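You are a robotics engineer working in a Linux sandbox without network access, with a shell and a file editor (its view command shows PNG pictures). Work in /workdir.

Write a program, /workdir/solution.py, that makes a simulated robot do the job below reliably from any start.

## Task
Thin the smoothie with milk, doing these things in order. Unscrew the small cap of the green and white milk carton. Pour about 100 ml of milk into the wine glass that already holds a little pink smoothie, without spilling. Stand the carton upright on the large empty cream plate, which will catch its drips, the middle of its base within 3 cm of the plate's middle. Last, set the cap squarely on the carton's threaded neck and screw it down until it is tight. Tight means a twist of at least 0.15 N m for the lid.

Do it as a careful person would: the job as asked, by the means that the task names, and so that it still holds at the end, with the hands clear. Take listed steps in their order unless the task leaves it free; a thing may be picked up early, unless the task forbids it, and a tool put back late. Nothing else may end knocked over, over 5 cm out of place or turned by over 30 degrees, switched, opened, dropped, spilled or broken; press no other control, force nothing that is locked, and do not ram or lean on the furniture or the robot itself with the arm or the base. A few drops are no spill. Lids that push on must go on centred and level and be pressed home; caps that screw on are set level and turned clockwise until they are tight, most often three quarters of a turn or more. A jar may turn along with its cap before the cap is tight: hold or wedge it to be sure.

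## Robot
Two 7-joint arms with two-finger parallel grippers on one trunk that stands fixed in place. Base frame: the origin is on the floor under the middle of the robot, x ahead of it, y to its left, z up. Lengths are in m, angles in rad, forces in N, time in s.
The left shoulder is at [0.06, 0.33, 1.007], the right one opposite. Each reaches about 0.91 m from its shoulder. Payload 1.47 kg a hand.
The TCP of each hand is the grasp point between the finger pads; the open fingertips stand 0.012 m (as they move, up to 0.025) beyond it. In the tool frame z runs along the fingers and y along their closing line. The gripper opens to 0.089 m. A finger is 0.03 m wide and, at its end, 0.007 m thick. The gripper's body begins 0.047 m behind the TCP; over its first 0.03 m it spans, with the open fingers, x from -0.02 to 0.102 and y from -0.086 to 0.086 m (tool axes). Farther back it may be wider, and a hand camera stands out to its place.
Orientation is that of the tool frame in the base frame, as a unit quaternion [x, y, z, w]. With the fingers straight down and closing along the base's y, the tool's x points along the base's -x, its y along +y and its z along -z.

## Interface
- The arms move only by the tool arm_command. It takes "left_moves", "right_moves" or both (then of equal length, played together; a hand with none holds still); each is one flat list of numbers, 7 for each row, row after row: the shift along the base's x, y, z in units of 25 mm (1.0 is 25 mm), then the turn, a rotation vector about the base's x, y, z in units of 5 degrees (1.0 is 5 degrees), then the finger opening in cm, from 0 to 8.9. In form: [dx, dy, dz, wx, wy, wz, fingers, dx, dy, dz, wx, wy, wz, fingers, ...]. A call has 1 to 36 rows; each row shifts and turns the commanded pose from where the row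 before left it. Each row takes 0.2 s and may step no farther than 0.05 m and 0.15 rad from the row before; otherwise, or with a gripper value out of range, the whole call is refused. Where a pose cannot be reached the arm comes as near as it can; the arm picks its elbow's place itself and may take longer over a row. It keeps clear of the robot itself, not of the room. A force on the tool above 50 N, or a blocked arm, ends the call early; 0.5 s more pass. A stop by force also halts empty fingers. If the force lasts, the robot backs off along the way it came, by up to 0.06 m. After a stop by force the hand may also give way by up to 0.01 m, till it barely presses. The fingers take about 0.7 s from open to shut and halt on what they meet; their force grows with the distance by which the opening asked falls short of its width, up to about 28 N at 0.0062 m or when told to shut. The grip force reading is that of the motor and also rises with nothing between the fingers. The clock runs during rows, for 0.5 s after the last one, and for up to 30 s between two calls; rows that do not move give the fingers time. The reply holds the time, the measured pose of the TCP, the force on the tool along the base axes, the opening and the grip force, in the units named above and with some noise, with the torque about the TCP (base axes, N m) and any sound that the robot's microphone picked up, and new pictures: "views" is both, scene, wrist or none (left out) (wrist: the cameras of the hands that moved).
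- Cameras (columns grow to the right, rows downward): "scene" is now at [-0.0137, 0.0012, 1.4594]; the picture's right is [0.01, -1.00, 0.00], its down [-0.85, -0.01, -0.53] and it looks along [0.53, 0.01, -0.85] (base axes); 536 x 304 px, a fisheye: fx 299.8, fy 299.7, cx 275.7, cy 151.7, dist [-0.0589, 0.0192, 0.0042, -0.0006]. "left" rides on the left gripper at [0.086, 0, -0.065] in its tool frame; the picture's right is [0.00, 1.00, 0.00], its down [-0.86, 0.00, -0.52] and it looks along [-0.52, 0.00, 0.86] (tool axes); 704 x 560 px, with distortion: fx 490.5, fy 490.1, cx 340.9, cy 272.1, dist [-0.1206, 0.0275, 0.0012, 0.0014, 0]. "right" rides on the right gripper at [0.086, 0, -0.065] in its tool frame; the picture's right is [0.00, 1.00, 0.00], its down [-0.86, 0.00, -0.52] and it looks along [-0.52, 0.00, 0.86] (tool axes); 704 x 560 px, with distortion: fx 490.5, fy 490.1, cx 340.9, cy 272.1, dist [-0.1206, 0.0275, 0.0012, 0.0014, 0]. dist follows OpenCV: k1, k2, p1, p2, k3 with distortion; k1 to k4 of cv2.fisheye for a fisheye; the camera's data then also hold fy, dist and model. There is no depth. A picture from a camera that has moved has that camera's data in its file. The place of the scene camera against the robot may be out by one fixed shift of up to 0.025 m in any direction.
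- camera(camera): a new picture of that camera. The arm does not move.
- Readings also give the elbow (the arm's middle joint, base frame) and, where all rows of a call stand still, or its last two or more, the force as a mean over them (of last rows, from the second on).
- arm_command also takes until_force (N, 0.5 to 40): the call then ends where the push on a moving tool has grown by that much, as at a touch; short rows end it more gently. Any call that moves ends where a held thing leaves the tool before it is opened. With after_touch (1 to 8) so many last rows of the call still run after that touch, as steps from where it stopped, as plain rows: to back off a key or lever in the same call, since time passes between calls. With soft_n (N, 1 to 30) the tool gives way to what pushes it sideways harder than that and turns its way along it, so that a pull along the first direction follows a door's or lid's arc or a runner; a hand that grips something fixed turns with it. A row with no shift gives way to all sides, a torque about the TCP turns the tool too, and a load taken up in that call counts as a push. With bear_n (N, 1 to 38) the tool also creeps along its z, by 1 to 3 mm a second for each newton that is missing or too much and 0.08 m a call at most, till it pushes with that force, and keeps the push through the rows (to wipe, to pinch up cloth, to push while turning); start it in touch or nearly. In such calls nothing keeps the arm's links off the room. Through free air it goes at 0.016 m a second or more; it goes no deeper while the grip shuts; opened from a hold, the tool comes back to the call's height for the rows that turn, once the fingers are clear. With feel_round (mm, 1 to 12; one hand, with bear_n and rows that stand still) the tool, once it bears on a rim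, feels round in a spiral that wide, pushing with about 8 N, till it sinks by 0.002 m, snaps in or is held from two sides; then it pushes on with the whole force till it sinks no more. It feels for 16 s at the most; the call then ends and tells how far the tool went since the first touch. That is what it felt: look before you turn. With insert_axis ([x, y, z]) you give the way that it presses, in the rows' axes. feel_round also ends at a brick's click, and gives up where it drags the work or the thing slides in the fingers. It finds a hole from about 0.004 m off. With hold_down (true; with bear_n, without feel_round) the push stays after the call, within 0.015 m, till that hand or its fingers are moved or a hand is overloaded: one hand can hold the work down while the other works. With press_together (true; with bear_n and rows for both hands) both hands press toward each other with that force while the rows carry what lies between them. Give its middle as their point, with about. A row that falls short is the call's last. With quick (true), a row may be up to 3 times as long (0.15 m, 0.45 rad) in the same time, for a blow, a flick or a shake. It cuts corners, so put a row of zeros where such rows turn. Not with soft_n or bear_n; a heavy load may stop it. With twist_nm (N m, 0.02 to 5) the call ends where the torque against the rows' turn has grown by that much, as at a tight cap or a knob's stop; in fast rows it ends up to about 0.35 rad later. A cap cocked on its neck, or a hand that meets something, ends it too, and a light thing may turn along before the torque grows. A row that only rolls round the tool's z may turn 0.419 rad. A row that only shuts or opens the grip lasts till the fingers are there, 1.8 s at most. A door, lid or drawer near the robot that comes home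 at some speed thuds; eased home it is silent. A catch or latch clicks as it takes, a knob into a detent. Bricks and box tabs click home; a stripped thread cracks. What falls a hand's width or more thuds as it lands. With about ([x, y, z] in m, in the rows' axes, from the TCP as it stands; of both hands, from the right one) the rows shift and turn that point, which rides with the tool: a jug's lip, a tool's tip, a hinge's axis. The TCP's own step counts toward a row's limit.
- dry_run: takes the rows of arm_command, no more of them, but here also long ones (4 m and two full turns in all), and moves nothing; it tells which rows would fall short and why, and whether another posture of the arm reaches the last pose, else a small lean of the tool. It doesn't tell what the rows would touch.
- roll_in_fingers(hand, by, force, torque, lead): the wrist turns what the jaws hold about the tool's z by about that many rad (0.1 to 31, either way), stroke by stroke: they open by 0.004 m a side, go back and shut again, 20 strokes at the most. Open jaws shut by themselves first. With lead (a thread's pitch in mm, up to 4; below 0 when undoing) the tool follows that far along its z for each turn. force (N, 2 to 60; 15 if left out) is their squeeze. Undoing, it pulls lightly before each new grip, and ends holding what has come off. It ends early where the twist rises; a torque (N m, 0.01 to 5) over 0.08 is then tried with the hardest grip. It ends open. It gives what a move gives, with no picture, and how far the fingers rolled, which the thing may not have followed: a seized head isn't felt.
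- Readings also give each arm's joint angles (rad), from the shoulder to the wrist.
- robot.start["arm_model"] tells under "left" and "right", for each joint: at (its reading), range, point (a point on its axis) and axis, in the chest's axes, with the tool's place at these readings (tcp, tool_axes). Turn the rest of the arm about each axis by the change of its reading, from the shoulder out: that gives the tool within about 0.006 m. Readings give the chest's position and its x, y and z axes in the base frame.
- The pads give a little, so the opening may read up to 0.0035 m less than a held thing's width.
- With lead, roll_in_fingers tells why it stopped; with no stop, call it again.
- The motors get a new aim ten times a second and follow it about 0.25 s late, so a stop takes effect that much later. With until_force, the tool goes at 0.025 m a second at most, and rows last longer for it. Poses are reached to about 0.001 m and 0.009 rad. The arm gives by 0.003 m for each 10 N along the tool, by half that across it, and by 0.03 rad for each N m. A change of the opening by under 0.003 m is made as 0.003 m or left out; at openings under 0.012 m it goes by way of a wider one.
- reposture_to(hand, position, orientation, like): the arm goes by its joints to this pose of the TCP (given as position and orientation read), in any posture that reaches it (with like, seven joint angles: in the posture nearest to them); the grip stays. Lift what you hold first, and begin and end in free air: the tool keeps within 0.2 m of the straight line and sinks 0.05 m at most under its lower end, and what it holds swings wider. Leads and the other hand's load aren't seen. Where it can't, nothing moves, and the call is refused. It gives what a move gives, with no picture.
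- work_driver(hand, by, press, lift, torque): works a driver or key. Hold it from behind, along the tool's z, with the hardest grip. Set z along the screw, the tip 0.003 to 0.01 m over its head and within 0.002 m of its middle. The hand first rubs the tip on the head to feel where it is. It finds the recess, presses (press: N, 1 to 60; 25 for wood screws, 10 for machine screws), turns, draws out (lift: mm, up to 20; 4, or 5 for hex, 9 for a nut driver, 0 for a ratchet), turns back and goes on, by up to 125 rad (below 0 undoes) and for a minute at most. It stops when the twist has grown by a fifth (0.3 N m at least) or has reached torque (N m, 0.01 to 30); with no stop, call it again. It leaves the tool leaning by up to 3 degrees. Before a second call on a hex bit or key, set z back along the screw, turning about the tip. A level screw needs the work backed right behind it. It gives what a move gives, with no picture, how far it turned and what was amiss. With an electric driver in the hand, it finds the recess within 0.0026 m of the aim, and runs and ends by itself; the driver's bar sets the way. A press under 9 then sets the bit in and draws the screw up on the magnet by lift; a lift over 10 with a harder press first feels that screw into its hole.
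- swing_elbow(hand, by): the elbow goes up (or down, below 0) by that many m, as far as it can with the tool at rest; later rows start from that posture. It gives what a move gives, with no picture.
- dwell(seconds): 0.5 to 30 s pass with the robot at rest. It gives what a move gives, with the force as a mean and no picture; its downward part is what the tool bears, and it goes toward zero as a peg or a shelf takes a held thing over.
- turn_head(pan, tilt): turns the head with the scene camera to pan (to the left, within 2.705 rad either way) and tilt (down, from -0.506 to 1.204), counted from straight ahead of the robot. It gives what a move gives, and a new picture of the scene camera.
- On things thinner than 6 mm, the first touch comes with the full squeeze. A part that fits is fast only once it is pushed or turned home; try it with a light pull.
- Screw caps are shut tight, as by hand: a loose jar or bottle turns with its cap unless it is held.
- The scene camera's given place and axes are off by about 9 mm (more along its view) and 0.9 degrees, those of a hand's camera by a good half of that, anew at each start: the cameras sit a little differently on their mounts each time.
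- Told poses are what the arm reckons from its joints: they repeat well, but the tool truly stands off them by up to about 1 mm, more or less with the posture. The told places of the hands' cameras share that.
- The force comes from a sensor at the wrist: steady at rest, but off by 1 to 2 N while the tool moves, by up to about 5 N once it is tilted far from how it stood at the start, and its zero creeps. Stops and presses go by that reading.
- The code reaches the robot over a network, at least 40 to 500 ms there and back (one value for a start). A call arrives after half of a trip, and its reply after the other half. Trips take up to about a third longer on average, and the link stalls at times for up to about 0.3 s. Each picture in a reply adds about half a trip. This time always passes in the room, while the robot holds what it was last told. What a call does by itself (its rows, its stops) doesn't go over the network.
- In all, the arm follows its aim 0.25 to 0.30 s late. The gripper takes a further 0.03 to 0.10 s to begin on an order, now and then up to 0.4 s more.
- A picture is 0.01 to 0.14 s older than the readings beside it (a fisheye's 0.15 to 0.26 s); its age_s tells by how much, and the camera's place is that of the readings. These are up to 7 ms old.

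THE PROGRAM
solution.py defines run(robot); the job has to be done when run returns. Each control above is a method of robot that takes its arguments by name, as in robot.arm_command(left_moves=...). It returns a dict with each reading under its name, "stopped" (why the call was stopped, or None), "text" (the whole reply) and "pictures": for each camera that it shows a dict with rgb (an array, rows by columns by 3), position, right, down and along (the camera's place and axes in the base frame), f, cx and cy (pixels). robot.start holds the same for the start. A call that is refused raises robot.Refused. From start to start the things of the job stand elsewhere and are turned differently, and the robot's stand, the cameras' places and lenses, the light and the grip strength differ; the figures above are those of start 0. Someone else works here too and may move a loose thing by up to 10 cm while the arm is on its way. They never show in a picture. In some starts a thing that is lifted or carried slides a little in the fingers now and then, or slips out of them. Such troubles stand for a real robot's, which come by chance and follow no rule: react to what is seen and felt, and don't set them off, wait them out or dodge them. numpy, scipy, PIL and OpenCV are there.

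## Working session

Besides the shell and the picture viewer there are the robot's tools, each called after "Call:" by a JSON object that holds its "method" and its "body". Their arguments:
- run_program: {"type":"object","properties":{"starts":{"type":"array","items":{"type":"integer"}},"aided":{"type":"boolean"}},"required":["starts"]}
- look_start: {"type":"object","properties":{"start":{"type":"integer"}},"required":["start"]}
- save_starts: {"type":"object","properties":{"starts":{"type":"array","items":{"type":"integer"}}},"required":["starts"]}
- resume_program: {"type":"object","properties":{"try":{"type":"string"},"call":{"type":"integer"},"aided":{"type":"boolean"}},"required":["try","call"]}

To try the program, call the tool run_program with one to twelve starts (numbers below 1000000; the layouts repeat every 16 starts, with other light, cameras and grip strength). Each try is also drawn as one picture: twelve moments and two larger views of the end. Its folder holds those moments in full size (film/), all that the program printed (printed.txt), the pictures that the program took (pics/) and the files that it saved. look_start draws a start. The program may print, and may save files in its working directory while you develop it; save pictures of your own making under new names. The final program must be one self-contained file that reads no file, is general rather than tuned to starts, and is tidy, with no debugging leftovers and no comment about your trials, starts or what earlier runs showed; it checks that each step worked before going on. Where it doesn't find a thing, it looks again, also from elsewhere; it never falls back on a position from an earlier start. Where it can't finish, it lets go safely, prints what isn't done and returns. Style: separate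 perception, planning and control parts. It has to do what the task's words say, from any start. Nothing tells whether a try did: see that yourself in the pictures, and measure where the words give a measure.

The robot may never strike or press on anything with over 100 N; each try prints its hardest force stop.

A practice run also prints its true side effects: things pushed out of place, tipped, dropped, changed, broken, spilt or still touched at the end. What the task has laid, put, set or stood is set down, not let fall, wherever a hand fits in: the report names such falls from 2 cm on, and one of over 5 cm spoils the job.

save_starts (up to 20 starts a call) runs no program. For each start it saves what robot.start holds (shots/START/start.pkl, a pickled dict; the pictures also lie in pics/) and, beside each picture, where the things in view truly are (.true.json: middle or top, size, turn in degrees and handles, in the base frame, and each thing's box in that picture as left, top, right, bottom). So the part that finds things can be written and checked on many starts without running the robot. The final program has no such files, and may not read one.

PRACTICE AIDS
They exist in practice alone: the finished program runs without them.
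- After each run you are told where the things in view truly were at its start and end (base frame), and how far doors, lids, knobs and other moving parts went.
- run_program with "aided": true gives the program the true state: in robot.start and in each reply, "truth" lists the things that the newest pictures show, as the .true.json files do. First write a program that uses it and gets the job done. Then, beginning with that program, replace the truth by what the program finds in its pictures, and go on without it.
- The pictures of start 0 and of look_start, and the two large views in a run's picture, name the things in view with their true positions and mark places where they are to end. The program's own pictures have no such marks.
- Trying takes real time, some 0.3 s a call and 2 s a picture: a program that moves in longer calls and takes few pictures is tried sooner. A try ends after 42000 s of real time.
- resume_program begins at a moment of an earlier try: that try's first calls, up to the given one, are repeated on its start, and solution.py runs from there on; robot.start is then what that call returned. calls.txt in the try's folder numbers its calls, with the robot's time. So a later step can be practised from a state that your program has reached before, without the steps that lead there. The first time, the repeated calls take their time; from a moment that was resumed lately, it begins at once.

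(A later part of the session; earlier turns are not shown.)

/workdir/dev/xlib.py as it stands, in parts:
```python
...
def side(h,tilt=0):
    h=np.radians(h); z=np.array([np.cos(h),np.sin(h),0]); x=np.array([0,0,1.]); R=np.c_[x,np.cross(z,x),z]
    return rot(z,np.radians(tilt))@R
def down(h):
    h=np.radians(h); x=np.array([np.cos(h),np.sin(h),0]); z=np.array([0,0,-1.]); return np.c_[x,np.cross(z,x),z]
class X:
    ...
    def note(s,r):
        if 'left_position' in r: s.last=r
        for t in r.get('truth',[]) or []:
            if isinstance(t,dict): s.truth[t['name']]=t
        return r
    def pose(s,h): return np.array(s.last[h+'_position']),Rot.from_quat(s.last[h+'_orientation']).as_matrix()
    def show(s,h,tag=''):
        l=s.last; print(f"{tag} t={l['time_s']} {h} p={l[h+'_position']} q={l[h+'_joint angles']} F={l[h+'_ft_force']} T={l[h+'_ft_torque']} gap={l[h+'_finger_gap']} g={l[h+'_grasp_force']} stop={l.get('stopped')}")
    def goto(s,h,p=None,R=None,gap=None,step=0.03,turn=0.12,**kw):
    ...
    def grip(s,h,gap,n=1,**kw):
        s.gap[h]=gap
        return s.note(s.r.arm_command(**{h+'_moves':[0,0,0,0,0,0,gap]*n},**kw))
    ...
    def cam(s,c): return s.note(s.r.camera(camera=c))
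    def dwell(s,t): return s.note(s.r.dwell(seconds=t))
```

```bash
cd /workdir; ls -R runs/002_start9 | head -60; cut -c1-420 runs/002_start9/printed.txt; cat runs/002_start9/calls.txt | cut -c1-150 | head -8
```

```text
runs/002_start9:
calls.txt
film
film.png
pics
printed.txt
solution.py

runs/002_start9/film:
00_0s.png
01_6s.png
02_12s.png
03_14s.png
04_20s.png
05_34s.png
06_35s.png
07_49s.png
08_60s.png
09_90s.png
10_102s.png
11_102s.png

runs/002_start9/pics:
000_left.json
000_left.png
000_right.json
000_right.png
000_scene.json
000_scene.png
005_scene.json
005_scene.png
007_right.json
007_right.png
007_scene.json
007_scene.png
008_right.json
008_right.png
008_scene.json
008_scene.png
022_right.json
022_right.png
022_scene.json
022_scene.png
039_left.json
039_left.png
039_scene.json
039_scene.png
[{'name': 'long life milk carton', 'centre': [0.45, -0.225, 0.861], 'size': [0.09, 0.061, 0.203], 'yaw': 50.0, 'tilt': 0, 'foot_top_z': [0.76, 0.963]}, {'name': 'wine glass', 'centre': [0.656, 0.091, 0.86], 'size': [0.077, 0.077, 0.2], 'yaw': -152.0, 'tilt': 0, 'foot_top_z': [0.76, 0.959]}, {'name': 'side plate', 'centre': [0.472, 0.24, 0.77], 'size': [0.2, 0.197, 0.02], 'yaw': -98.0, 'tilt': 0, 'foot_top_z': [0.76, 
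time_s: 2.6
left_position: [0.3495, 0.3006, 1.2499]
left_orientation: [0.001, 1.0, 0.0, 0.001]
left_ft_force: [0.3, -0.3, -0.2]
left_ft_torque: [0.03, 0.04, 0.0]
left_finger_gap: 0.0887
left_grasp_force: 0.0
left_joint angles: [0.459, -0.44, -0.215, 1.606, -0.098, 1.963, -2.918]
left_elbow: [-0.005, 0.375, 1.2941]
right_position: [0.3236, -0.2201, 1.2874]
right_orientation: [-0.001, 1.0, 0.001, 0.002]
right_ft_force: [-0.2, -0.2, -0.3]
right_ft_torque: [0.03, -0.03, -0.01]
right_finger_gap: 0.0887
right_grasp_force: 0.2
right_joint angles: [1.295, -0.45, -0.499, 1.408, -0.248, 2.117, -2.435]
right_elbow: [0.061, -0.42, 1.291]
left joints allow a turn about the tool's z of: [0.175, -6.283]
chest position: [0.0001, 0.0, 1.0071]
chest axes: [[1.0, 0.0001, 0.0], [-0.0001, 1.0, 0.0], [0.0, 0.0, 1.0]]
head pan, tilt: [-0.089, 0.846]
dict_keys(['stopped', 'text', 'time_s', 'left_position', 'left_orientation', 'left_ft_force', 'left_ft_torque', 'left_finger_gap', 'left_grasp_force', 'left_joint angles', 'left_elbow', 'right_position', 'right_orientation', 'right_ft_force', 'right_ft_torque', 'right_finger_gap', 'right_grasp_force', 'right_joint angles', 'right_elbow', "left joints allow a turn about the tool's z of", 'chest position', 'chest axes'
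{'stopped': None, 'text': 'right hand would fall short: row 2 (row 2: the arm is stretched; short by 0.708 m and 0.0 rad; no clear posture reaches the last pose from here)', 'right hand would fall short': 'row 2 (row 2: the arm is stretched; short by 0.708 m and 0.0 rad; no clear posture reaches the last pose from here)', 'truth': [{'name': 'long life milk carton', 'centre': [0.45, -0.225, 0.861], 'size': [0.09, 0.06
time_s: 5.8
left_position: [0.3498, 0.3001, 1.2496]
left_orientation: [0.002, 1.0, 0.0, 0.0]
left_ft_force: [0.1, -0.2, 0.1]
left_ft_torque: [0.02, 0.01, -0.01]
left_finger_gap: 0.0887
left_grasp_force: 0.0
left_joint angles: [0.459, -0.44, -0.215, 1.606, -0.098, 1.963, -2.916]
left_elbow: [-0.005, 0.375, 1.2941]
right_position: [0.38, -0.3083, 1.0993]
right_orientation: [0.641, 0.299, 0.641, -0.299]
right_ft_force: [0.3, -0.3, 0.4]
right_ft_torque: [-0.05, 0.05, 0.04]
right_finger_gap: 0.0887
right_grasp_force: 0.1
right_joint angles: [-0.707, -0.757, -0.106, 2.887, 1.464, 1.607, -2.131]
right_elbow: [-0.068, -0.2279, 1.256]
chest position: [0.0001, 0.0, 1.0071]
chest axes: [[1.0, 0.0, 0.0], [0.0, 1.0, 0.0], [0.0, 0.0, 1.0]]
head pan, tilt: [-0.089, 0.846]
 t=5.8 right p=[0.38, -0.3083, 1.0993] q=[-0.707, -0.757, -0.106, 2.887, 1.464, 1.607, -2.131] F=[0.3, -0.3, 0.4] T=[-0.05, 0.05, 0.04] gap=0.0887 g=0.1 stop=None
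 t=8.8 right p=[0.3812, -0.3075, 0.9702] q=[-0.658, -0.283, -0.159, 2.936, 1.45, 1.59, -2.656] F=[0.3, -0.5, -0.1] T=[0.0, 0.0, 0.06] gap=0.0887 g=0.1 stop=None
 t=12.2 right p=[0.3803, -0.3083, 0.85] q=[0.803, -1.246, -2.028, 2.892, 0.538, 0.529, -2.546] F=[0.6, 0.2, 0.3] T=[-0.03, 0.04, 0.02] gap=0.0887 g=0.0 stop=None
 t=14.4 right p=[0.4449, -0.2307, 0.8506] q=[1.138, -1.695, -1.991, 2.85, 0.613, -0.01, -2.62] F=[0.1, -0.2, 0.4] T=[-0.04, 0.03, 0.0] gap=0.0887 g=0.2 stop=None
dwell t=15.7 right p=[0.4447, -0.2306, 0.8507] q=[1.136, -1.696, -1.991, 2.852, 0.614, -0.012, -2.62] F=[0.4, 0.0, 0.2] T=[-0.03, 0.02, 0.02] gap=0.0887 g=0.1 stop=None
dwell t=17.3 right p=[0.4447, -0.2306, 0.8507] q=[1.136, -1.696, -1.991, 2.852, 0.614, -0.012, -2.62] F=[0.2, 0.0, 0.2] T=[-0.02, 0.02, 0.0] gap=0.0887 g=0.1 stop=None
dwell t=20.0 right p=[0.4447, -0.2306, 0.8507] q=[1.136, -1.696, -1.991, 2.852, 0.614, -0.012, -2.62] F=[0.3, 0.0, 0.2] T=[-0.02, 0.02, 0.01] gap=0.0887 g=0.0 stop=None
dwell t=22.6 right p=[0.4447, -0.2306, 0.8507] q=[1.136, -1.696, -1.991, 2.852, 0.614, -0.012, -2.62] F=[0.3, 0.0, 0.3] T=[-0.03, 0.03, 0.0] gap=0.0887 g=0.0 stop=None
dwell t=28.2 right p=[0.4447, -0.2306, 0.8507] q=[1.136, -1.696, -1.991, 2.852, 0.614, -0.012, -2.62] F=[0.3, 0.0, 0.4] T=[-0.04, 0.03, 0.0] gap=0.0887 g=0.0 stop=None
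grip6.5 t=29.3 right p=[0.4447, -0.2306, 0.8507] q=[1.136, -1.696, -1.991, 2.852, 0.614, -0.012, -2.62] F=[0.4, 0.1, 0.2] T=[-0.02, 0.02, 0.01] gap=0.0648 g=0.1 stop=None
grip6.2 t=30.2 right p=[0.4448, -0.2306, 0.8507] q=[1.136, -1.696, -1.991, 2.852, 0.614, -0.012, -2.62] F=[0.5, -0.1, 0.3] T=[-0.02, 0.02, 0.01] gap=0.0619 g=0.5 stop=None
grip6.0 t=31.7 right p=[0.445, -0.231, 0.8507] q=[1.136, -1.696, -1.99, 2.852, 0.613, -0.012, -2.62] F=[0.8, -1.0, 0.7] T=[-0.05, -0.03, -0.06] gap=0.0605 g=3.3 stop=None
grip5.7 t=32.8 right p=[0.4449, -0.231, 0.8507] q=[1.136, -1.696, -1.99, 2.852, 0.613, -0.012, -2.62] F=[-0.5, -0.5, 0.4] T=[-0.03, 0.06, -0.07] gap=0.0592 g=11.6 stop=None
grip5.4 t=33.6 right p=[0.4448, -0.2311, 0.8507] q=[1.136, -1.695, -1.99, 2.852, 0.613, -0.01, -2.62] F=[0.0, -0.2, 0.3] T=[0.04, 0.02, -0.05] gap=0.0589 g=20.4 stop=None
lift t=35.2 right p=[0.4455, -0.2305, 0.8805] q=[1.129, -1.676, -1.888, 2.89, 0.635, -0.028, -2.541] F=[0.4, 0.0, -3.0] T=[-0.04, 0.03, 0.01] gap=0.0589 g=20.4 stop=None
dwell t=36.5 right p=[0.4455, -0.2305, 0.8803] q=[1.129, -1.676, -1.888, 2.89, 0.635, -0.028, -2.543] F=[0.5, 0.0, -3.0] T=[-0.04, 0.04, 0.04] gap=0.0589 g=20.5 stop=None
dwell t=38.1 right p=[0.4455, -0.2305, 0.8803] q=[1.129, -1.676, -1.888, 2.89, 0.635, -0.028, -2.543] F=[0.4, 0.1, -3.1] T=[-0.03, 0.02, 0.01] gap=0.0589 g=20.3 stop=None
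dwell t=40.7 right p=[0.4455, -0.2305, 0.8803] q=[1.129, -1.676, -1.888, 2.89, 0.635, -0.028, -2.543] F=[0.5, 0.0, -2.9] T=[-0.05, 0.04, 0.02] gap=0.0589 g=19.5 stop=None
dwell t=43.4 right p=[0.4455, -0.2305, 0.8803] q=[1.129, -1.676, -1.888, 2.89, 0.635, -0.028, -2.543] F=[0.3, 0.0, -3.0] T=[-0.04, 0.03, -0.01] gap=0.0589 g=20.2 stop=None
dwell t=49.0 right p=[0.4455, -0.2305, 0.8803] q=[1.129, -1.676, -1.888, 2.89, 0.635, -0.028, -2.543] F=[0.5, 0.0, -2.9] T=[-0.06, 0.04, 0.03] gap=0.0589 g=20.5 stop=None
dwell t=59.7 right p=[0.4455, -0.2305, 0.8803] q=[1.129, -1.676, -1.888, 2.89, 0.635, -0.028, -2.543] F=[0.5, -0.1, -2.9] T=[-0.05, 0.04, 0.03] gap=0.0589 g=20.4 stop=None
dwell t=90.3 right p=[0.4456, -0.2305, 0.8808] q=[1.129, -1.676, -1.887, 2.89, 0.637, -0.03, -2.541] F=[0.6, 0.0, -2.6] T=[-0.08, 0.07, 0.04] gap=0.0589 g=17.1 stop=None
time_s: 90.3
left_position: [0.3498, 0.3002, 1.2498]
left_orientation: [0.002, 1.0, 0.0, 0.0]
left_ft_force: [0.1, -0.2, -0.2]
left_mean force: [0.17, -0.08, -0.04]
left_ft_torque: [0.02, 0.01, -0.01]
left_finger_gap: 0.0887
left_grasp_force: 0.0
left_joint angles: [0.459, -0.44, -0.213, 1.606, -0.098, 1.963, -2.916]
left_elbow: [-0.005, 0.375, 1.2941]
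right_position: [0.4456, -0.2305, 0.8808]
right_orientation: [0.64, 0.3, 0.64, -0.3]
right_ft_force: [0.6, 0.0, -2.6]
right_mean force: [0.64, -0.04, -2.8]
right_ft_torque: [-0.08, 0.07, 0.04]
right_finger_gap: 0.0589
right_grasp_force: 17.1
right_joint angles: [1.129, -1.676, -1.887, 2.89, 0.637, -0.03, -2.541]
right_elbow: [-0.0189, -0.613, 0.9601]
chest position: [0.0001, 0.0, 1.0071]
chest axes: [[1.0, 0.0, 0.0], [0.0, 1.0, 0.0], [0.0, 0.0, 1.0]]
head pan, tilt: [-0.3, 0.901]
still t=91.6 right p=[0.4456, -0.2305, 0.8808] q=[1.129, -1.676, -1.887, 2.89, 0.637, -0.03, -2.541] F=[0.6, 0.0, -2.8] T=[-0.06, 0.06, 0.04] gap=0.0589 g=17.6 stop=None
still t=92.8 right p=[0.4456, -0.2305, 0.8808] q=[1.129, -1.676, -1.887, 2.89, 0.637, -0.03, -2.541] F=[0.5, -0.1, -2.8] T=[-0.07, 0.05, 0.04] gap=0.0589 g=17.2 stop=None
spot t=94.5 right p=[0.4495, -0.1502, 0.8793] q=[1.475, -1.632, -1.831, 2.752, 0.7, 0.051, -2.534] F=[0.6, 0.0, -2.5] T=[-0.12, 0.05, 0.05] gap=0.0589 g=17.3 stop=None
down t=97.1 right p=[0.4507, -0.1507, 0.8507] q=[1.494, -1.646, -1.92, 2.707, 0.653, 0.091, -2.571] F=[0.7, 0.2, -2.9] T=[-0.06, 0.02, 0.06] gap=0.0589 g=17.7 stop=stopped in row 10 (right hand): the force on the tool changed by as much as was asked; the commanded pose now lies on the row's line, as far along as the tool got
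time_s: 97.1
left_position: [0.3498, 0.3002, 1.2498]
left_orientation: [0.002, 1.0, 0.0, 0.0]
left_ft_force: [0.1, -0.1, 0.1]
left_ft_torque: [0.01, 0.02, -0.01]
left_finger_gap: 0.0887
left_grasp_force: 0.1
left_joint angles: [0.459, -0.44, -0.213, 1.606, -0.098, 1.963, -2.916]
left_elbow: [-0.005, 0.375, 1.2941]
right_position: [0.4507, -0.1507, 0.8507]
right_orientation: [0.596, 0.38, 0.596, -0.38]
right_ft_force: [0.7, 0.2, -2.9]
right_ft_torque: [-0.06, 0.02, 0.06]
right_finger_gap: 0.0589
right_grasp_force: 17.7
right_joint angles: [1.494, -1.646, -1.92, 2.707, 0.653, 0.091, -2.571]
right_elbow: [0.0869, -0.6241, 0.9671]
right joints allow a turn about the tool's z of: [6.109, -1.745]
chest position: [0.0001, 0.0, 1.0071]
chest axes: [[1.0, 0.0, 0.0], [0.0, 1.0, 0.0], [0.0, 0.0, 1.0]]
head pan, tilt: [-0.3, 0.901]
stopped in row 10 (right hand): the force on the tool changed by as much as was asked; the commanded pose now lies on the row's line, as far along as the tool got
 t=102.0 left p=[0.4506, -0.1495, 1.1014] q=[0.819, 0.672, 0.164, 0.702, -0.105, 1.775, -2.735] F=[0.4, 0.0, 0.1] T=[-0.01, 0.06, -0.01] gap=0.0887 g=0.0 stop=None
{'long life milk carton': {'name': 'long life milk carton', 'centre': [0.454, -0.143, 0.862], 'size': [0.09, 0.061, 0.203], 'yaw': 66.0, 'tilt': 0, 'foot_top_z': [0.76, 0.963]}, 'wine glass': {'name': 'wine glass', 'centre': [0.675, -0.295, 0.86], 'size': [0.077, 0.077, 0.2], 'yaw': -90.0, 'tilt': 0, 'foot_top_z': [0.76, 0.959]}, 'side plate': {'name': 'side plate', 'centre': [0.472, 0.24, 0.77], 'size': [0.2, 0.197,
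1 2.6 s arm_command
2 2.7 s dry_run
3 5.8 s reposture_to
4 7.1 s turn_head
5 8.8 s arm_command
6 12.2 s arm_command
7 14.4 s arm_command
8 15.7 s dwell
```

View /workdir/runs/002_start9/film.png

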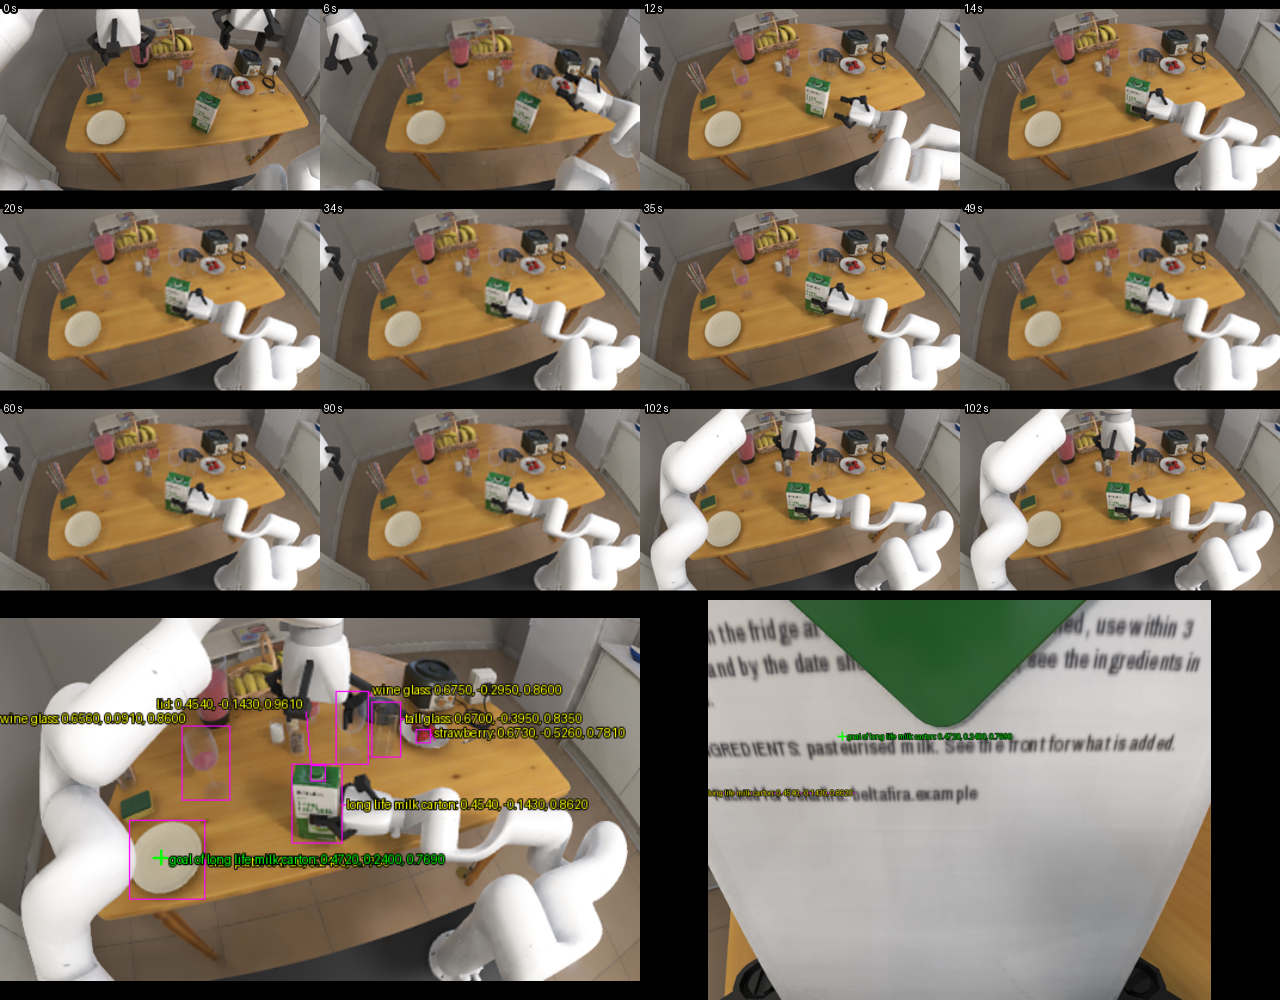

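```bash
cd /workdir; cat > dev/mont.py <<'E'
import sys
from PIL import Image
out=sys.argv[1]; cols=int(sys.argv[2]); sc=float(sys.argv[3]); fs=sys.argv[4:]
ims=[Image.open(f).convert('RGB') for f in fs]
ims=[i.resize((int(i.width*sc),int(i.height*sc)),Image.LANCZOS) for i in ims]
w=max(i.width for i in ims); h=max(i.height for i in ims)
W=Image.new('RGB',(w*cols,h*((len(ims)+cols-1)//cols)))
for k,i in enumerate(ims): W.paste(i,((k%cols)*w,(k//cols)*h))
W.save(out)
E
python3 dev/mont.py v/a.png 2 1 runs/002_start9/pics/{039_left,007_right}.png
```

```text
(no output)
```

View /workdir/v/a.png

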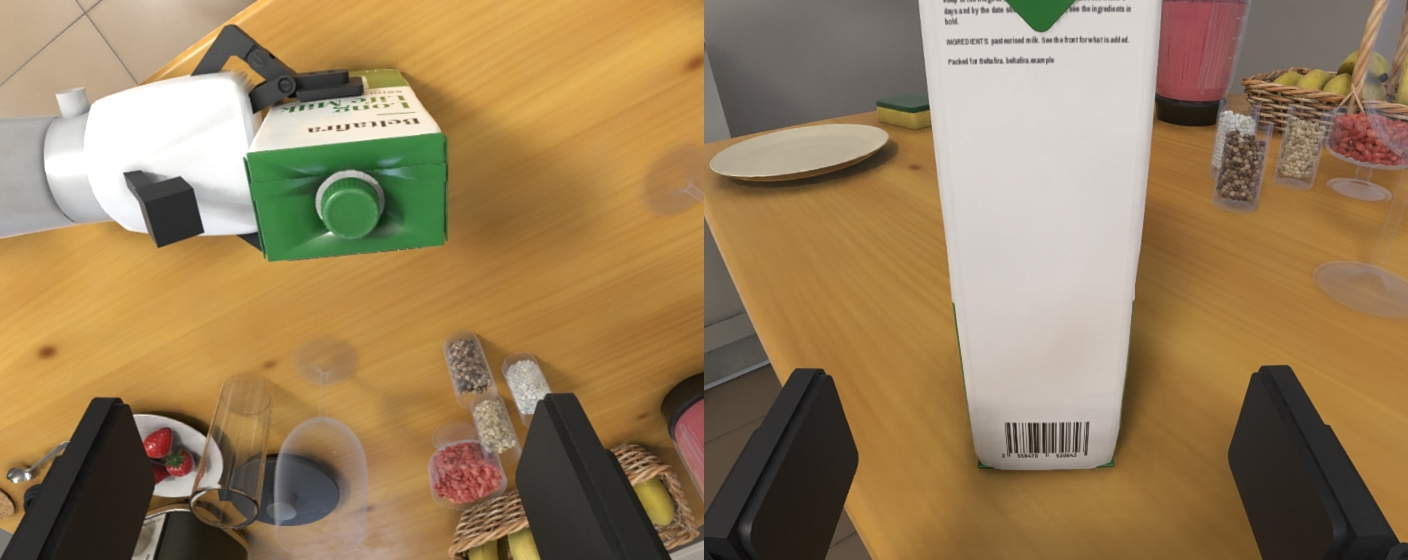

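```bash
cd /workdir/dev; cat > e2.py <<'E'
def run(robot):
    x=X(robot); x.gap['right']=5.4
    c=np.array(x.truth['lid']['centre']); print(c, 'arm_model' in robot.start)
    R=down(150)
    x.goto('left',c+[0,0,0.06],R,gap=4.5,views='wrist'); x.show('left')
    x.goto('left',(c[0],c[1],0.982),R,step=0.01,views='wrist'); x.show('left'); x.show('right')
    x.grip('left',2.0,views='wrist'); x.show('left'); x.show('right')
    r=x.note(robot.roll_in_fingers(hand='left',by=-12,force=30,lead=-3)); print(r['text']); print({k:v for k,v in r.items() if not k.startswith(('left_','right_','text','truth'))}); print(x.truth['lid'])
    x.cam('left')
    x.gap['left']=2.0
    p,R=x.pose('left')
    x.goto('left',p+[0,0,0.03],R,step=0.005,until_force=5,views='both'); x.show('left'); print(x.truth['lid'])
    x.goto('left',p+[0,0,0.08],R,views='wrist'); x.show('left'); print(x.truth['lid'])
E
cat xlib.py e2.py > ../solution.py
```

```text
(no output)
```

Call:
{"method": "resume_program", "body": {"try": "002_start9", "call": 30, "aided": true}}

```text
start 9: the program ran to its end; ended at 130 s after 7 calls; force stops 0; side effects: milk is still touched; milk/cap is still touched; picture: runs/003_start9/film.png
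truly, at the start (base frame, m): long life milk carton middle [0.45, -0.225, 0.861], turned 50.0 degrees; wine glass middle [0.656, 0.091, 0.86], turned -152.0 degrees; side plate middle [0.472, 0.24, 0.77], turned -98.0 degrees; lid middle [0.45, -0.225, 0.961], turned 50.0 degrees
truly, at the end (base frame, m): long life milk carton middle [0.454, -0.143, 0.862], turned 66.0 degrees; wine glass middle [0.656, 0.091, 0.86], turned -152.0 degrees; side plate middle [0.472, 0.24, 0.77], turned -98.0 degrees; lid middle [0.454, -0.143, 1.051], turned 22.0 degrees; wine glass middle [0.675, -0.295, 0.86], turned -90.0 degrees; shot glass of chia seeds middle [0.728, -0.158, 0.798], turned -90.0 degrees; tall glass middle [0.67, -0.395, 0.835], turned -90.0 degrees; strawberry middle [0.673, -0.526, 0.781], turned -70.0 degrees
=[0.4536, -0.1441, 0.9796] q=[0.744, 0.518, 0.188, 1.311, -0.096, 1.321, -2.73] F=[0.2, 0.1, 0.0] T=[-0.03, 0.04, 0.0] gap=0.0448 g=0.1 stop=None
 t=106.0 right p=[0.4503, -0.1505, 0.8506] q=[1.494, -1.646, -1.922, 2.707, 0.651, 0.093, -2.571] F=[0.5, 0.1, -2.7] T=[-0.09, 0.05, 0.05] gap=0.0589 g=17.6 stop=None
 t=108.1 left p=[0.4538, -0.144, 0.9797] q=[0.745, 0.52, 0.188, 1.307, -0.098, 1.323, -2.731] F=[0.1, -0.2, 0.6] T=[0.08, 0.0, -0.08] gap=0.0268 g=26.9 stop=None
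 t=108.1 right p=[0.4503, -0.1506, 0.8506] q=[1.496, -1.642, -1.92, 2.707, 0.651, 0.094, -2.571] F=[0.5, 0.2, -3.0] T=[-0.19, 0.06, 0.13] gap=0.0589 g=17.6 stop=None
time_s: 126.2
left_position: [0.4536, -0.1443, 0.9879]
left_orientation: [0.641, 0.767, -0.002, 0.002]
left_ft_force: [0.0, 0.2, -0.1]
left_ft_torque: [-0.04, 0.02, -0.01]
left_finger_gap: 0.0268
left_grasp_force: 28.2
left_joint angles: [1.241, 0.559, -0.529, 1.29, 0.281, 1.36, 2.473]
left_elbow: [0.148, 0.155, 1.2309]
right_position: [0.4503, -0.1505, 0.8507]
right_orientation: [0.596, 0.38, 0.596, -0.38]
right_ft_force: [0.8, -0.1, -2.7]
right_ft_torque: [-0.07, 0.04, 0.09]
right_finger_gap: 0.0589
right_grasp_force: 17.2
right_joint angles: [1.494, -1.646, -1.922, 2.707, 0.651, 0.093, -2.571]
right_elbow: [0.087, -0.624, 0.967]
chest position: [0.0001, 0.0, 1.0071]
chest axes: [[1.0, 0.0, 0.0], [0.0, 1.0, 0.0], [0.0, 0.0, 1.0]]
head pan, tilt: [-0.3, 0.901]
fingers rolled: -5.428
strokes: 3
stopped: it has come off its thread and is still held
{'stopped': 'it has come off its thread and is still held', 'time_s': 126.2, 'chest position': [0.0001, 0.0, 1.0071], 'chest axes': [[1.0, 0.0, 0.0], [0.0, 1.0, 0.0], [0.0, 0.0, 1.0]], 'head pan, tilt': [-0.3, 0.901], 'fingers rolled': -5.428, 'strokes': 3, 'pictures': {}}
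{'name': 'lid', 'centre': [0.454, -0.143, 0.969], 'size': [0.027, 0.027, 0.011], 'yaw': 20.0, 'tilt': 0, 'foot_top_z': [0.964, 0.975]}
 t=128.5 left p=[0.4538, -0.144, 1.0179] q=[1.222, 0.56, -0.525, 1.197, 0.276, 1.447, 2.48] F=[0.0, 0.2, 0.0] T=[-0.04, 0.01, 0.0] gap=0.0268 g=27.8 stop=None
{'name': 'lid', 'centre': [0.454, -0.143, 1.002], 'size': [0.027, 0.027, 0.011], 'yaw': 22.0, 'tilt': 0, 'foot_top_z': [0.996, 1.007]}
 t=129.7 left p=[0.4531, -0.1442, 1.0668] q=[1.169, 0.597, -0.515, 0.99, 0.284, 1.614, 2.494] F=[0.0, -0.1, -0.3] T=[0.0, 0.01, 0.0] gap=0.0268 g=27.6 stop=None
{'name': 'lid', 'centre': [0.453, -0.143, 1.051], 'size': [0.027, 0.027, 0.011], 'yaw': 22.0, 'tilt': 0, 'foot_top_z': [1.045, 1.056]}
```

```bash
cd /workdir; cut -c1-260 runs/003_start9/printed.txt | head -8; ls runs/003_start9/pics; python3 dev/mont.py v/a.png 2 1 $(ls runs/003_start9/pics/*_left.png | sed -n '1p;3p;5p;6p')
```

```text
[ 0.454 -0.143  0.961] True
 t=103.4 left p=[0.4535, -0.1427, 1.0223] q=[0.754, 0.517, 0.183, 1.192, -0.093, 1.44, -2.745] F=[0.3, -0.2, 0.4] T=[-0.02, 0.06, -0.01] gap=0.0448 g=0.1 stop=None
 t=106.0 left p=[0.4536, -0.1441, 0.9796] q=[0.744, 0.518, 0.188, 1.311, -0.096, 1.321, -2.73] F=[0.2, 0.1, 0.0] T=[-0.03, 0.04, 0.0] gap=0.0448 g=0.1 stop=None
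 t=106.0 right p=[0.4503, -0.1505, 0.8506] q=[1.494, -1.646, -1.922, 2.707, 0.651, 0.093, -2.571] F=[0.5, 0.1, -2.7] T=[-0.09, 0.05, 0.05] gap=0.0589 g=17.6 stop=None
 t=108.1 left p=[0.4538, -0.144, 0.9797] q=[0.745, 0.52, 0.188, 1.307, -0.098, 1.323, -2.731] F=[0.1, -0.2, 0.6] T=[0.08, 0.0, -0.08] gap=0.0268 g=26.9 stop=None
 t=108.1 right p=[0.4503, -0.1506, 0.8506] q=[1.496, -1.642, -1.92, 2.707, 0.651, 0.094, -2.571] F=[0.5, 0.2, -3.0] T=[-0.19, 0.06, 0.13] gap=0.0589 g=17.6 stop=None
time_s: 126.2
left_position: [0.4536, -0.1443, 0.9879]
042_left.json
042_left.png
042_scene.json
042_scene.png
043_left.json
043_left.png
044_left.json
044_left.png
045_left.json
045_left.png
049_left.json
049_left.png
050_left.json
050_left.png
050_scene.json
050_scene.png
051_left.json
051_left.png
```

View /workdir/v/a.png

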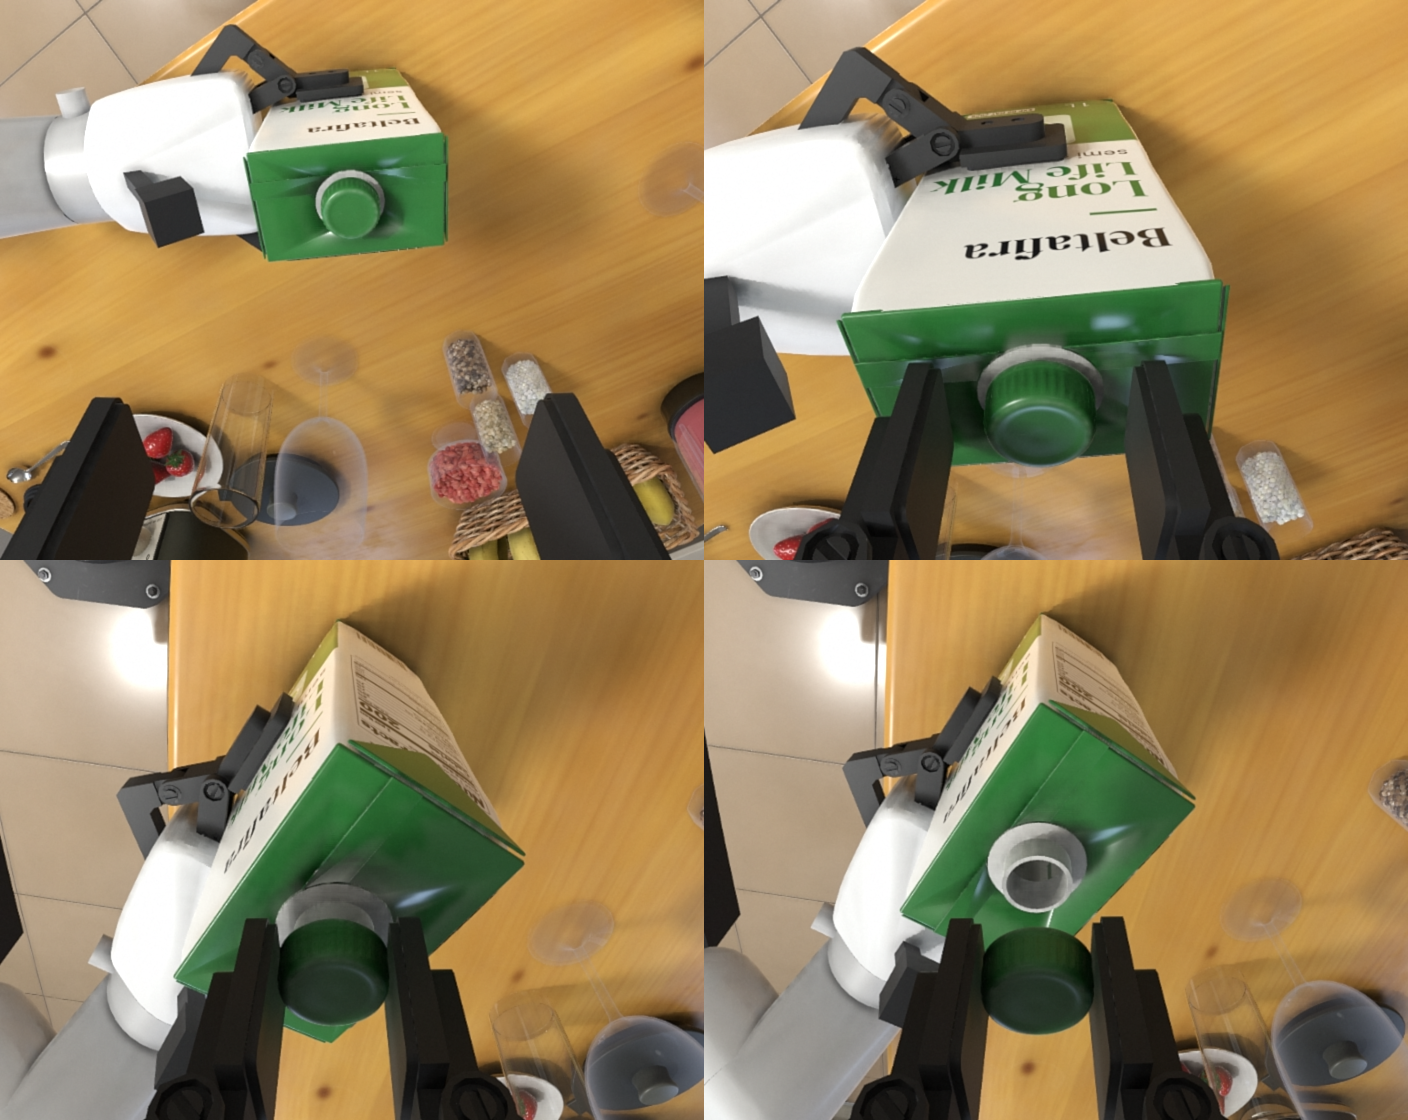

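```bash
cd /workdir/dev; tail -3 ../runs/003_start9/calls.txt; cat >> xlib.py <<'E'
def look_from(p,target,xhint=None):
    """tool pose whose camera sits at p and looks at target; picture upside down (camera toward robot) if xhint None"""
    a=np.array(target,float)-p; a/=np.linalg.norm(a)
    right=np.cross([0,0,1.],a) if xhint is None else np.array(xhint,float)
    right-=a*(right@a); right/=np.linalg.norm(right); dn=np.cross(a,right)
    C=np.c_[right,dn,a]; Ct=np.array([[0,1,0],[-0.856,0,-0.517],[-0.517,0,0.856]]).T
    R=Rot.from_matrix(C@Ct.T).as_matrix()
    return np.array(p)-R@[0.086,0,-0.065],R
E
cat > e3.py <<'E'
def run(robot):
    x=X(robot); x.gap['right']=5.4; x.gap['left']=2.0
    g=np.array([0.656,0.091,0.959])
    p,R=x.pose('left'); x.goto('left',(0.45,0.2,1.2),down(170)); x.show('left')
    p,R=look_from(np.array([0.60,0.33,1.15]),g+[0,0,-0.03],xhint=[-1,-0.25,0]); print(p,R)
    x.goto('left',p,R,views='wrist'); x.show('left')
    lip=np.array([0.113,0.010,0.008]); h=75
    p,R=x.pose('right'); x.goto('right',p+[0,0,0.12],R); x.show('right'); x.dwell(2); print('upright',x.last['right_mean force'])
    d=np.array([np.cos(np.radians(h-90)),np.sin(np.radians(h-90)),0])
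    L=g-0.008*d+[0,0,0.035]
    for t in (0,20,40,60):
        R=side(h,t); x.goto('right',L-0.08*d+[0,0,0.06]-R@lip,R,step=0.02); x.dwell(2); x.show('right',f'tilt {t}'); print(x.last['right_mean force'])
    R=side(h,70); x.goto('right',L+[0,0,0.01]-R@lip,R,step=0.01,views='both'); x.show('right'); x.cam('left')
    x.dwell(2); f0=x.last['right_mean force'][2]; print(70,x.last['right_mean force'])
    z=R[:,2]; t=70
    while t<110:
        t+=2
        about=x.pose('right')[1]@lip
        r=x.note(robot.arm_command(right_moves=[0,0,-0.02,*[float(v) for v in z*2/5],5.4],about=[float(v) for v in about]))
        for k in range(3):
            x.dwell(0.6); print(t,x.last['time_s'],x.last['right_mean force'],x.last['right_ft_torque'],x.last.get('sound'))
            if k==0 and x.last['right_mean force'][2]-f0>0.15: x.cam('left')
        if x.last['right_mean force'][2]-f0>0.9: break
    about=x.pose('right')[1]@lip
    n=int((t-70)/4)
    x.note(robot.arm_command(right_moves=[0,0,0.01*(t-70)/n,*[float(v) for v in -z*(t-70)/n/5],5.4]*n,about=[float(v) for v in about],views='both'))
    x.dwell(2); print(70,x.last['right_mean force']); x.cam('left'); print(x.last['text']); print(x.last['truth'])
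E
cat xlib.py e3.py > ../solution.py
```

```text
35 126.3 s camera
36 128.5 s arm_command
37 129.7 s arm_command
```

Call:
{"method": "resume_program", "body": {"try": "003_start9", "call": 37, "aided": true}}

```text
start 9: the program ran to its end; ended at 234 s after 76 calls; force stops 0; side effects: milk tipped; milk is still touched; milk/cap is still touched; picture: runs/004_start9/film.png
truly, at the start (base frame, m): long life milk carton middle [0.45, -0.225, 0.861], turned 50.0 degrees; wine glass middle [0.656, 0.091, 0.86], turned -152.0 degrees; side plate middle [0.472, 0.24, 0.77], turned -98.0 degrees; lid middle [0.45, -0.225, 0.961], turned 50.0 degrees
truly, at the end (base frame, m): long life milk carton middle [0.543, 0.118, 0.976], turned 68.0 degrees; wine glass middle [0.656, 0.091, 0.86], turned -152.0 degrees; side plate middle [0.472, 0.24, 0.77], turned -98.0 degrees; lid middle [0.5, 0.22, 1.133], turned 124.0 degrees; sponge middle [0.655, 0.325, 0.776]; glass of straws middle [0.769, 0.366, 0.835], turned -90.0 degrees; shot glass of chia seeds middle [0.728, -0.158, 0.798], turned -90.0 degrees; shot glass of sesame seeds middle [0.791, -0.113, 0.798], turned -90.0 degrees; wine glass middle [0.675, -0.295, 0.86], turned -90.0 degrees; shot glass of hemp seeds middle [0.828, -0.166, 0.798], turned -90.0 degrees
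.06] None
94 218.3 [0.55, 0.01, -2.58] [-0.07, 0.05, 0.07] None
94 219.6 [0.55, 0.02, -2.56] [-0.05, 0.04, 0.08] None
96 221.7 [0.72, -0.16, -2.61] [-0.06, 0.06, 0.08] None
96 223.0 [0.75, -0.13, -2.53] [-0.04, 0.06, 0.1] None
96 224.2 [0.77, -0.12, -2.49] [-0.05, 0.05, 0.11] None
98 226.4 [0.58, 0.02, -1.9] [-0.12, 0.1, 0.07] None
98 227.8 [0.57, 0.02, -1.74] [-0.12, 0.09, 0.05] None
98 229.0 [0.57, -0.01, -1.64] [-0.09, 0.08, 0.05] None
70 [0.71, 0.14, -1.75]
time_s: 233.9
left_position: [0.5048, 0.2281, 1.1487]
left_orientation: [-0.186, 0.947, -0.206, -0.165]
left_ft_force: [-0.3, -0.1, 0.1]
left_mean force: [-0.4, 0.04, 0.12]
left_ft_torque: [0.02, -0.02, 0.01]
left_finger_gap: 0.0268
left_grasp_force: 28.2
left_joint angles: [0.789, 1.108, -2.162, 1.295, 1.569, 2.704, 3.053]
left_elbow: [0.266, 0.1841, 1.1639]
right_position: [0.5398, 0.1141, 0.9757]
right_orientation: [0.707, 0.031, 0.211, -0.674]
right_ft_force: [0.7, 0.2, -1.7]
right_mean force: [0.71, 0.14, -1.75]
right_ft_torque: [-0.13, -0.06, 0.09]
right_finger_gap: 0.0589
right_grasp_force: 17.4
right_joint angles: [2.569, -1.738, -1.429, 2.115, 0.696, -0.297, -1.138]
right_elbow: [0.332, -0.4431, 0.9651]
chest position: [0.0001, 0.0, 1.0071]
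chest axes: [[1.0, 0.0, 0.0], [0.0, 1.0, 0.0], [0.0, 0.0, 1.0]]
head pan, tilt: [-0.3, 0.901]
[{'name': 'long life milk carton', 'centre': [0.543, 0.118, 0.976], 'size': [0.09, 0.061, 0.203], 'yaw': 68.0, 'tilt': 70, 'foot_top_z': [0.911, 1.041]}, {'name': 'wine glass', 'centre': [0.656, 0.091, 0.86], 'size': [0.077, 0.077, 0.2], 'yaw': -152.0, 'tilt': 0, 'foot_top_z': [0.76, 0.959]}, {'name': 'side plate', 'centre': [0.472, 0.24, 0.77], 'size': [0.2, 0.197, 0.02], 'yaw': -98.0, 'tilt': 0, 'foot_top_z': [0.76, 0.78]}, {'name': 'lid', 'centre': [0.5, 0.22, 1.133], 'size': [0.027, 0.027, 0.011], 'yaw': 124.0, 'tilt': 31, 'foot_top_z': [1.119, 1.148]}, {'name': 'sponge', 'centre': [0.655, 0.325, 0.776], 'corners': [[0.692, 0.286, 0.763], [0.677, 0.374, 0.763], [0.618, 0.364, 0.763], [0.633, 0.276, 0.777]], 'top_z': 0.792}, {'name': 'glass of straws', 'centre': [0.769, 0.366, 0.835], 'size': [0.087, 0.084, 0.15], 'yaw': -90.0, 'tilt': 0, 'foot_top_z': [0.76, 0.91]}, {'name': 'wine glass', 'centre': [0.675, -0.295, 0.86], 'size': [0.077, 0.077, 0.2], 'yaw': -90.0, 'tilt': 0, 'foot_top_z': [0.76, 0.959]}, {'name': 'shot glass of hemp seeds', 'centre': [0.828, -0.166, 0.798], 'size': [0.039, 0.039, 0.077], 'yaw': -90.0, 'tilt': 0, 'foot_top_z': [0.76, 0.837]}]
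```

```bash
cd /workdir; cut -c1-230 runs/004_start9/printed.txt | head -72; ls runs/004_start9/pics/*.png; python3 dev/mont.py v/a.png 3 0.75 $(ls runs/004_start9/pics/*_left.png | tail -6)
```

```text
 t=133.6 left p=[0.4507, 0.2, 1.201] q=[1.881, 0.499, -2.059, 1.475, 0.461, 1.881, 2.885] F=[0.4, -0.2, -0.6] T=[0.03, 0.07, 0.0] gap=0.0268 g=27.6 stop=None
[0.6105 0.2835 1.0533] [[ 0.0513 -0.9721  0.229 ]
 [-0.1816 -0.2346 -0.955 ]
 [ 0.982   0.0074 -0.1885]]
 t=135.7 left p=[0.5053, 0.2285, 1.1485] q=[0.806, 1.082, -2.129, 1.295, 1.531, 2.672, 3.054] F=[-0.1, 0.3, -0.1] T=[-0.04, -0.01, 0.02] gap=0.0268 g=28.3 stop=None
 t=137.4 right p=[0.4497, -0.1505, 0.9705] q=[1.454, -1.55, -1.518, 2.82, 0.757, 0.007, -2.269] F=[0.5, 0.1, -3.0] T=[-0.05, 0.02, 0.04] gap=0.0589 g=17.2 stop=None
upright [0.6, 0.15, -2.99]
tilt 0 t=146.5 right p=[0.5596, 0.1094, 0.9422] q=[2.553, -1.758, -1.527, 2.079, 0.492, -0.209, -2.213] F=[0.6, -0.1, -2.7] T=[-0.1, 0.03, 0.07] gap=0.0589 g=17.5 stop=None
[0.66, -0.04, -2.68]
tilt 20 t=150.4 right p=[0.522, 0.1179, 0.9513] q=[2.567, -1.848, -1.45, 2.169, 0.609, -0.353, -2.033] F=[0.7, 0.3, -2.9] T=[-0.07, -0.03, 0.08] gap=0.0589 g=16.7 stop=None
[0.71, 0.13, -2.84]
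tilt 40 t=154.4 right p=[0.4919, 0.1274, 0.9736] q=[2.613, -1.909, -1.363, 2.238, 0.649, -0.494, -1.735] F=[0.7, -0.1, -2.9] T=[-0.08, -0.08, 0.08] gap=0.0589 g=17.5 stop=None
[0.69, 0.0, -2.9]
tilt 60 t=158.4 right p=[0.4699, 0.1325, 1.0061] q=[2.655, -1.883, -1.302, 2.293, 0.627, -0.588, -1.311] F=[0.7, 0.2, -3.0] T=[-0.07, -0.1, 0.07] gap=0.0589 g=17.2 stop=None
[0.65, 0.09, -3.09]
 t=160.8 right p=[0.5406, 0.1138, 0.9752] q=[2.574, -1.756, -1.415, 2.107, 0.733, -0.304, -1.192] F=[0.7, 0.4, -2.6] T=[-0.14, -0.07, 0.07] gap=0.0589 g=17.4 stop=None
70 [0.68, 0.25, -2.67]
72 165.9 [0.39, -0.02, -2.78] [-0.12, -0.08, 0.05] None
72 167.2 [0.4, -0.01, -2.79] [-0.12, -0.07, 0.06] None
72 168.4 [0.4, 0.0, -2.79] [-0.1, -0.08, 0.03] None
74 170.6 [0.6, 0.18, -2.71] [-0.12, -0.06, 0.06] None
74 171.8 [0.63, 0.15, -2.69] [-0.11, -0.07, 0.06] None
74 173.1 [0.63, 0.15, -2.71] [-0.11, -0.07, 0.08] None
76 175.2 [0.72, 0.06, -2.88] [-0.11, -0.07, 0.1] None
76 176.4 [0.75, 0.02, -2.89] [-0.1, -0.08, 0.09] None
76 177.7 [0.76, 0.01, -2.88] [-0.09, -0.08, 0.1] None
78 179.8 [0.81, 0.04, -2.73] [-0.12, -0.07, 0.1] None
78 181.1 [0.81, 0.02, -2.71] [-0.11, -0.07, 0.12] None
78 182.3 [0.81, 0.03, -2.7] [-0.11, -0.06, 0.1] None
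80 184.4 [0.58, 0.14, -2.56] [-0.14, -0.05, 0.07] None
80 185.7 [0.58, 0.12, -2.55] [-0.13, -0.06, 0.07] None
80 186.9 [0.6, 0.1, -2.52] [-0.13, -0.06, 0.06] None
82 189.1 [0.8, -0.01, -2.44] [-0.14, -0.03, 0.08] None
82 190.5 [0.77, -0.03, -2.45] [-0.14, -0.03, 0.1] None
82 191.7 [0.75, -0.03, -2.44] [-0.12, -0.03, 0.1] None
84 193.9 [0.75, -0.25, -2.71] [-0.08, -0.03, 0.09] None
84 195.1 [0.77, -0.23, -2.71] [-0.09, -0.03, 0.1] None
84 196.4 [0.75, -0.24, -2.7] [-0.09, -0.03, 0.1] None
86 198.7 [0.62, 0.02, -2.65] [-0.08, -0.01, 0.06] None
86 199.9 [0.61, 0.04, -2.66] [-0.11, 0.0, 0.07] None
86 201.2 [0.63, 0.06, -2.66] [-0.11, -0.01, 0.07] None
88 203.3 [0.82, 0.0, -2.58] [-0.11, 0.01, 0.1] None
88 204.5 [0.81, 0.0, -2.55] [-0.11, 0.01, 0.11] None
88 205.8 [0.8, -0.01, -2.59] [-0.11, 0.01, 0.09] None
90 207.9 [0.67, 0.06, -2.72] [-0.08, 0.02, 0.07] None
90 209.1 [0.63, 0.07, -2.68] [-0.09, 0.02, 0.07] None
90 210.4 [0.65, 0.08, -2.68] [-0.08, 0.03, 0.07] None
92 212.5 [0.61, 0.01, -2.79] [-0.08, 0.03, 0.08] None
92 213.8 [0.6, 0.02, -2.78] [-0.07, 0.04, 0.06] None
92 215.0 [0.63, 0.03, -2.77] [-0.06, 0.03, 0.05] None
94 217.1 [0.54, 0.0, -2.64] [-0.08, 0.05, 0.06] None
94 218.3 [0.55, 0.01, -2.58] [-0.07, 0.05, 0.07] None
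94 219.6 [0.55, 0.02, -2.56] [-0.05, 0.04, 0.08] None
96 221.7 [0.72, -0.16, -2.61] [-0.06, 0.06, 0.08] None
96 223.0 [0.75, -0.13, -2.53] [-0.04, 0.06, 0.1] None
96 224.2 [0.77, -0.12, -2.49] [-0.05, 0.05, 0.11] None
98 226.4 [0.58, 0.02, -1.9] [-0.12, 0.1, 0.07] None
98 227.8 [0.57, 0.02, -1.74] [-0.12, 0.09, 0.05] None
98 229.0 [0.57, -0.01, -1.64] [-0.09, 0.08, 0.05] None
70 [0.71, 0.14, -1.75]
time_s: 233.9
left_position: [0.5048, 0.2281, 1.1487]
left_orientation: [-0.186, 0.947, -0.206, -0.165]
left_ft_force: [-0.3, -0.1, 0.1]
left_mean force: [-0.4, 0.04, 0.12]
left_ft_torque: [0.02, -0.02, 0.01]
left_finger_gap: 0.0268
left_grasp_force: 28.2
left_joint angles: [0.789, 1.108, -2.162, 1.295, 1.569, 2.704, 3.053]
left_elbow: [0.266, 0.1841, 1.1639]
right_position: [0.5398, 0.1141, 0.9757]
right_orientation: [0.707, 0.031, 0.211, -0.674]
runs/004_start9/pics/053_left.png
runs/004_start9/pics/056_left.png
runs/004_start9/pics/069_right.png
runs/004_start9/pics/069_scene.png
runs/004_start9/pics/070_left.png
runs/004_start9/pics/097_left.png
runs/004_start9/pics/133_left.png
runs/004_start9/pics/136_right.png
runs/004_start9/pics/136_scene.png
runs/004_start9/pics/138_left.png
```

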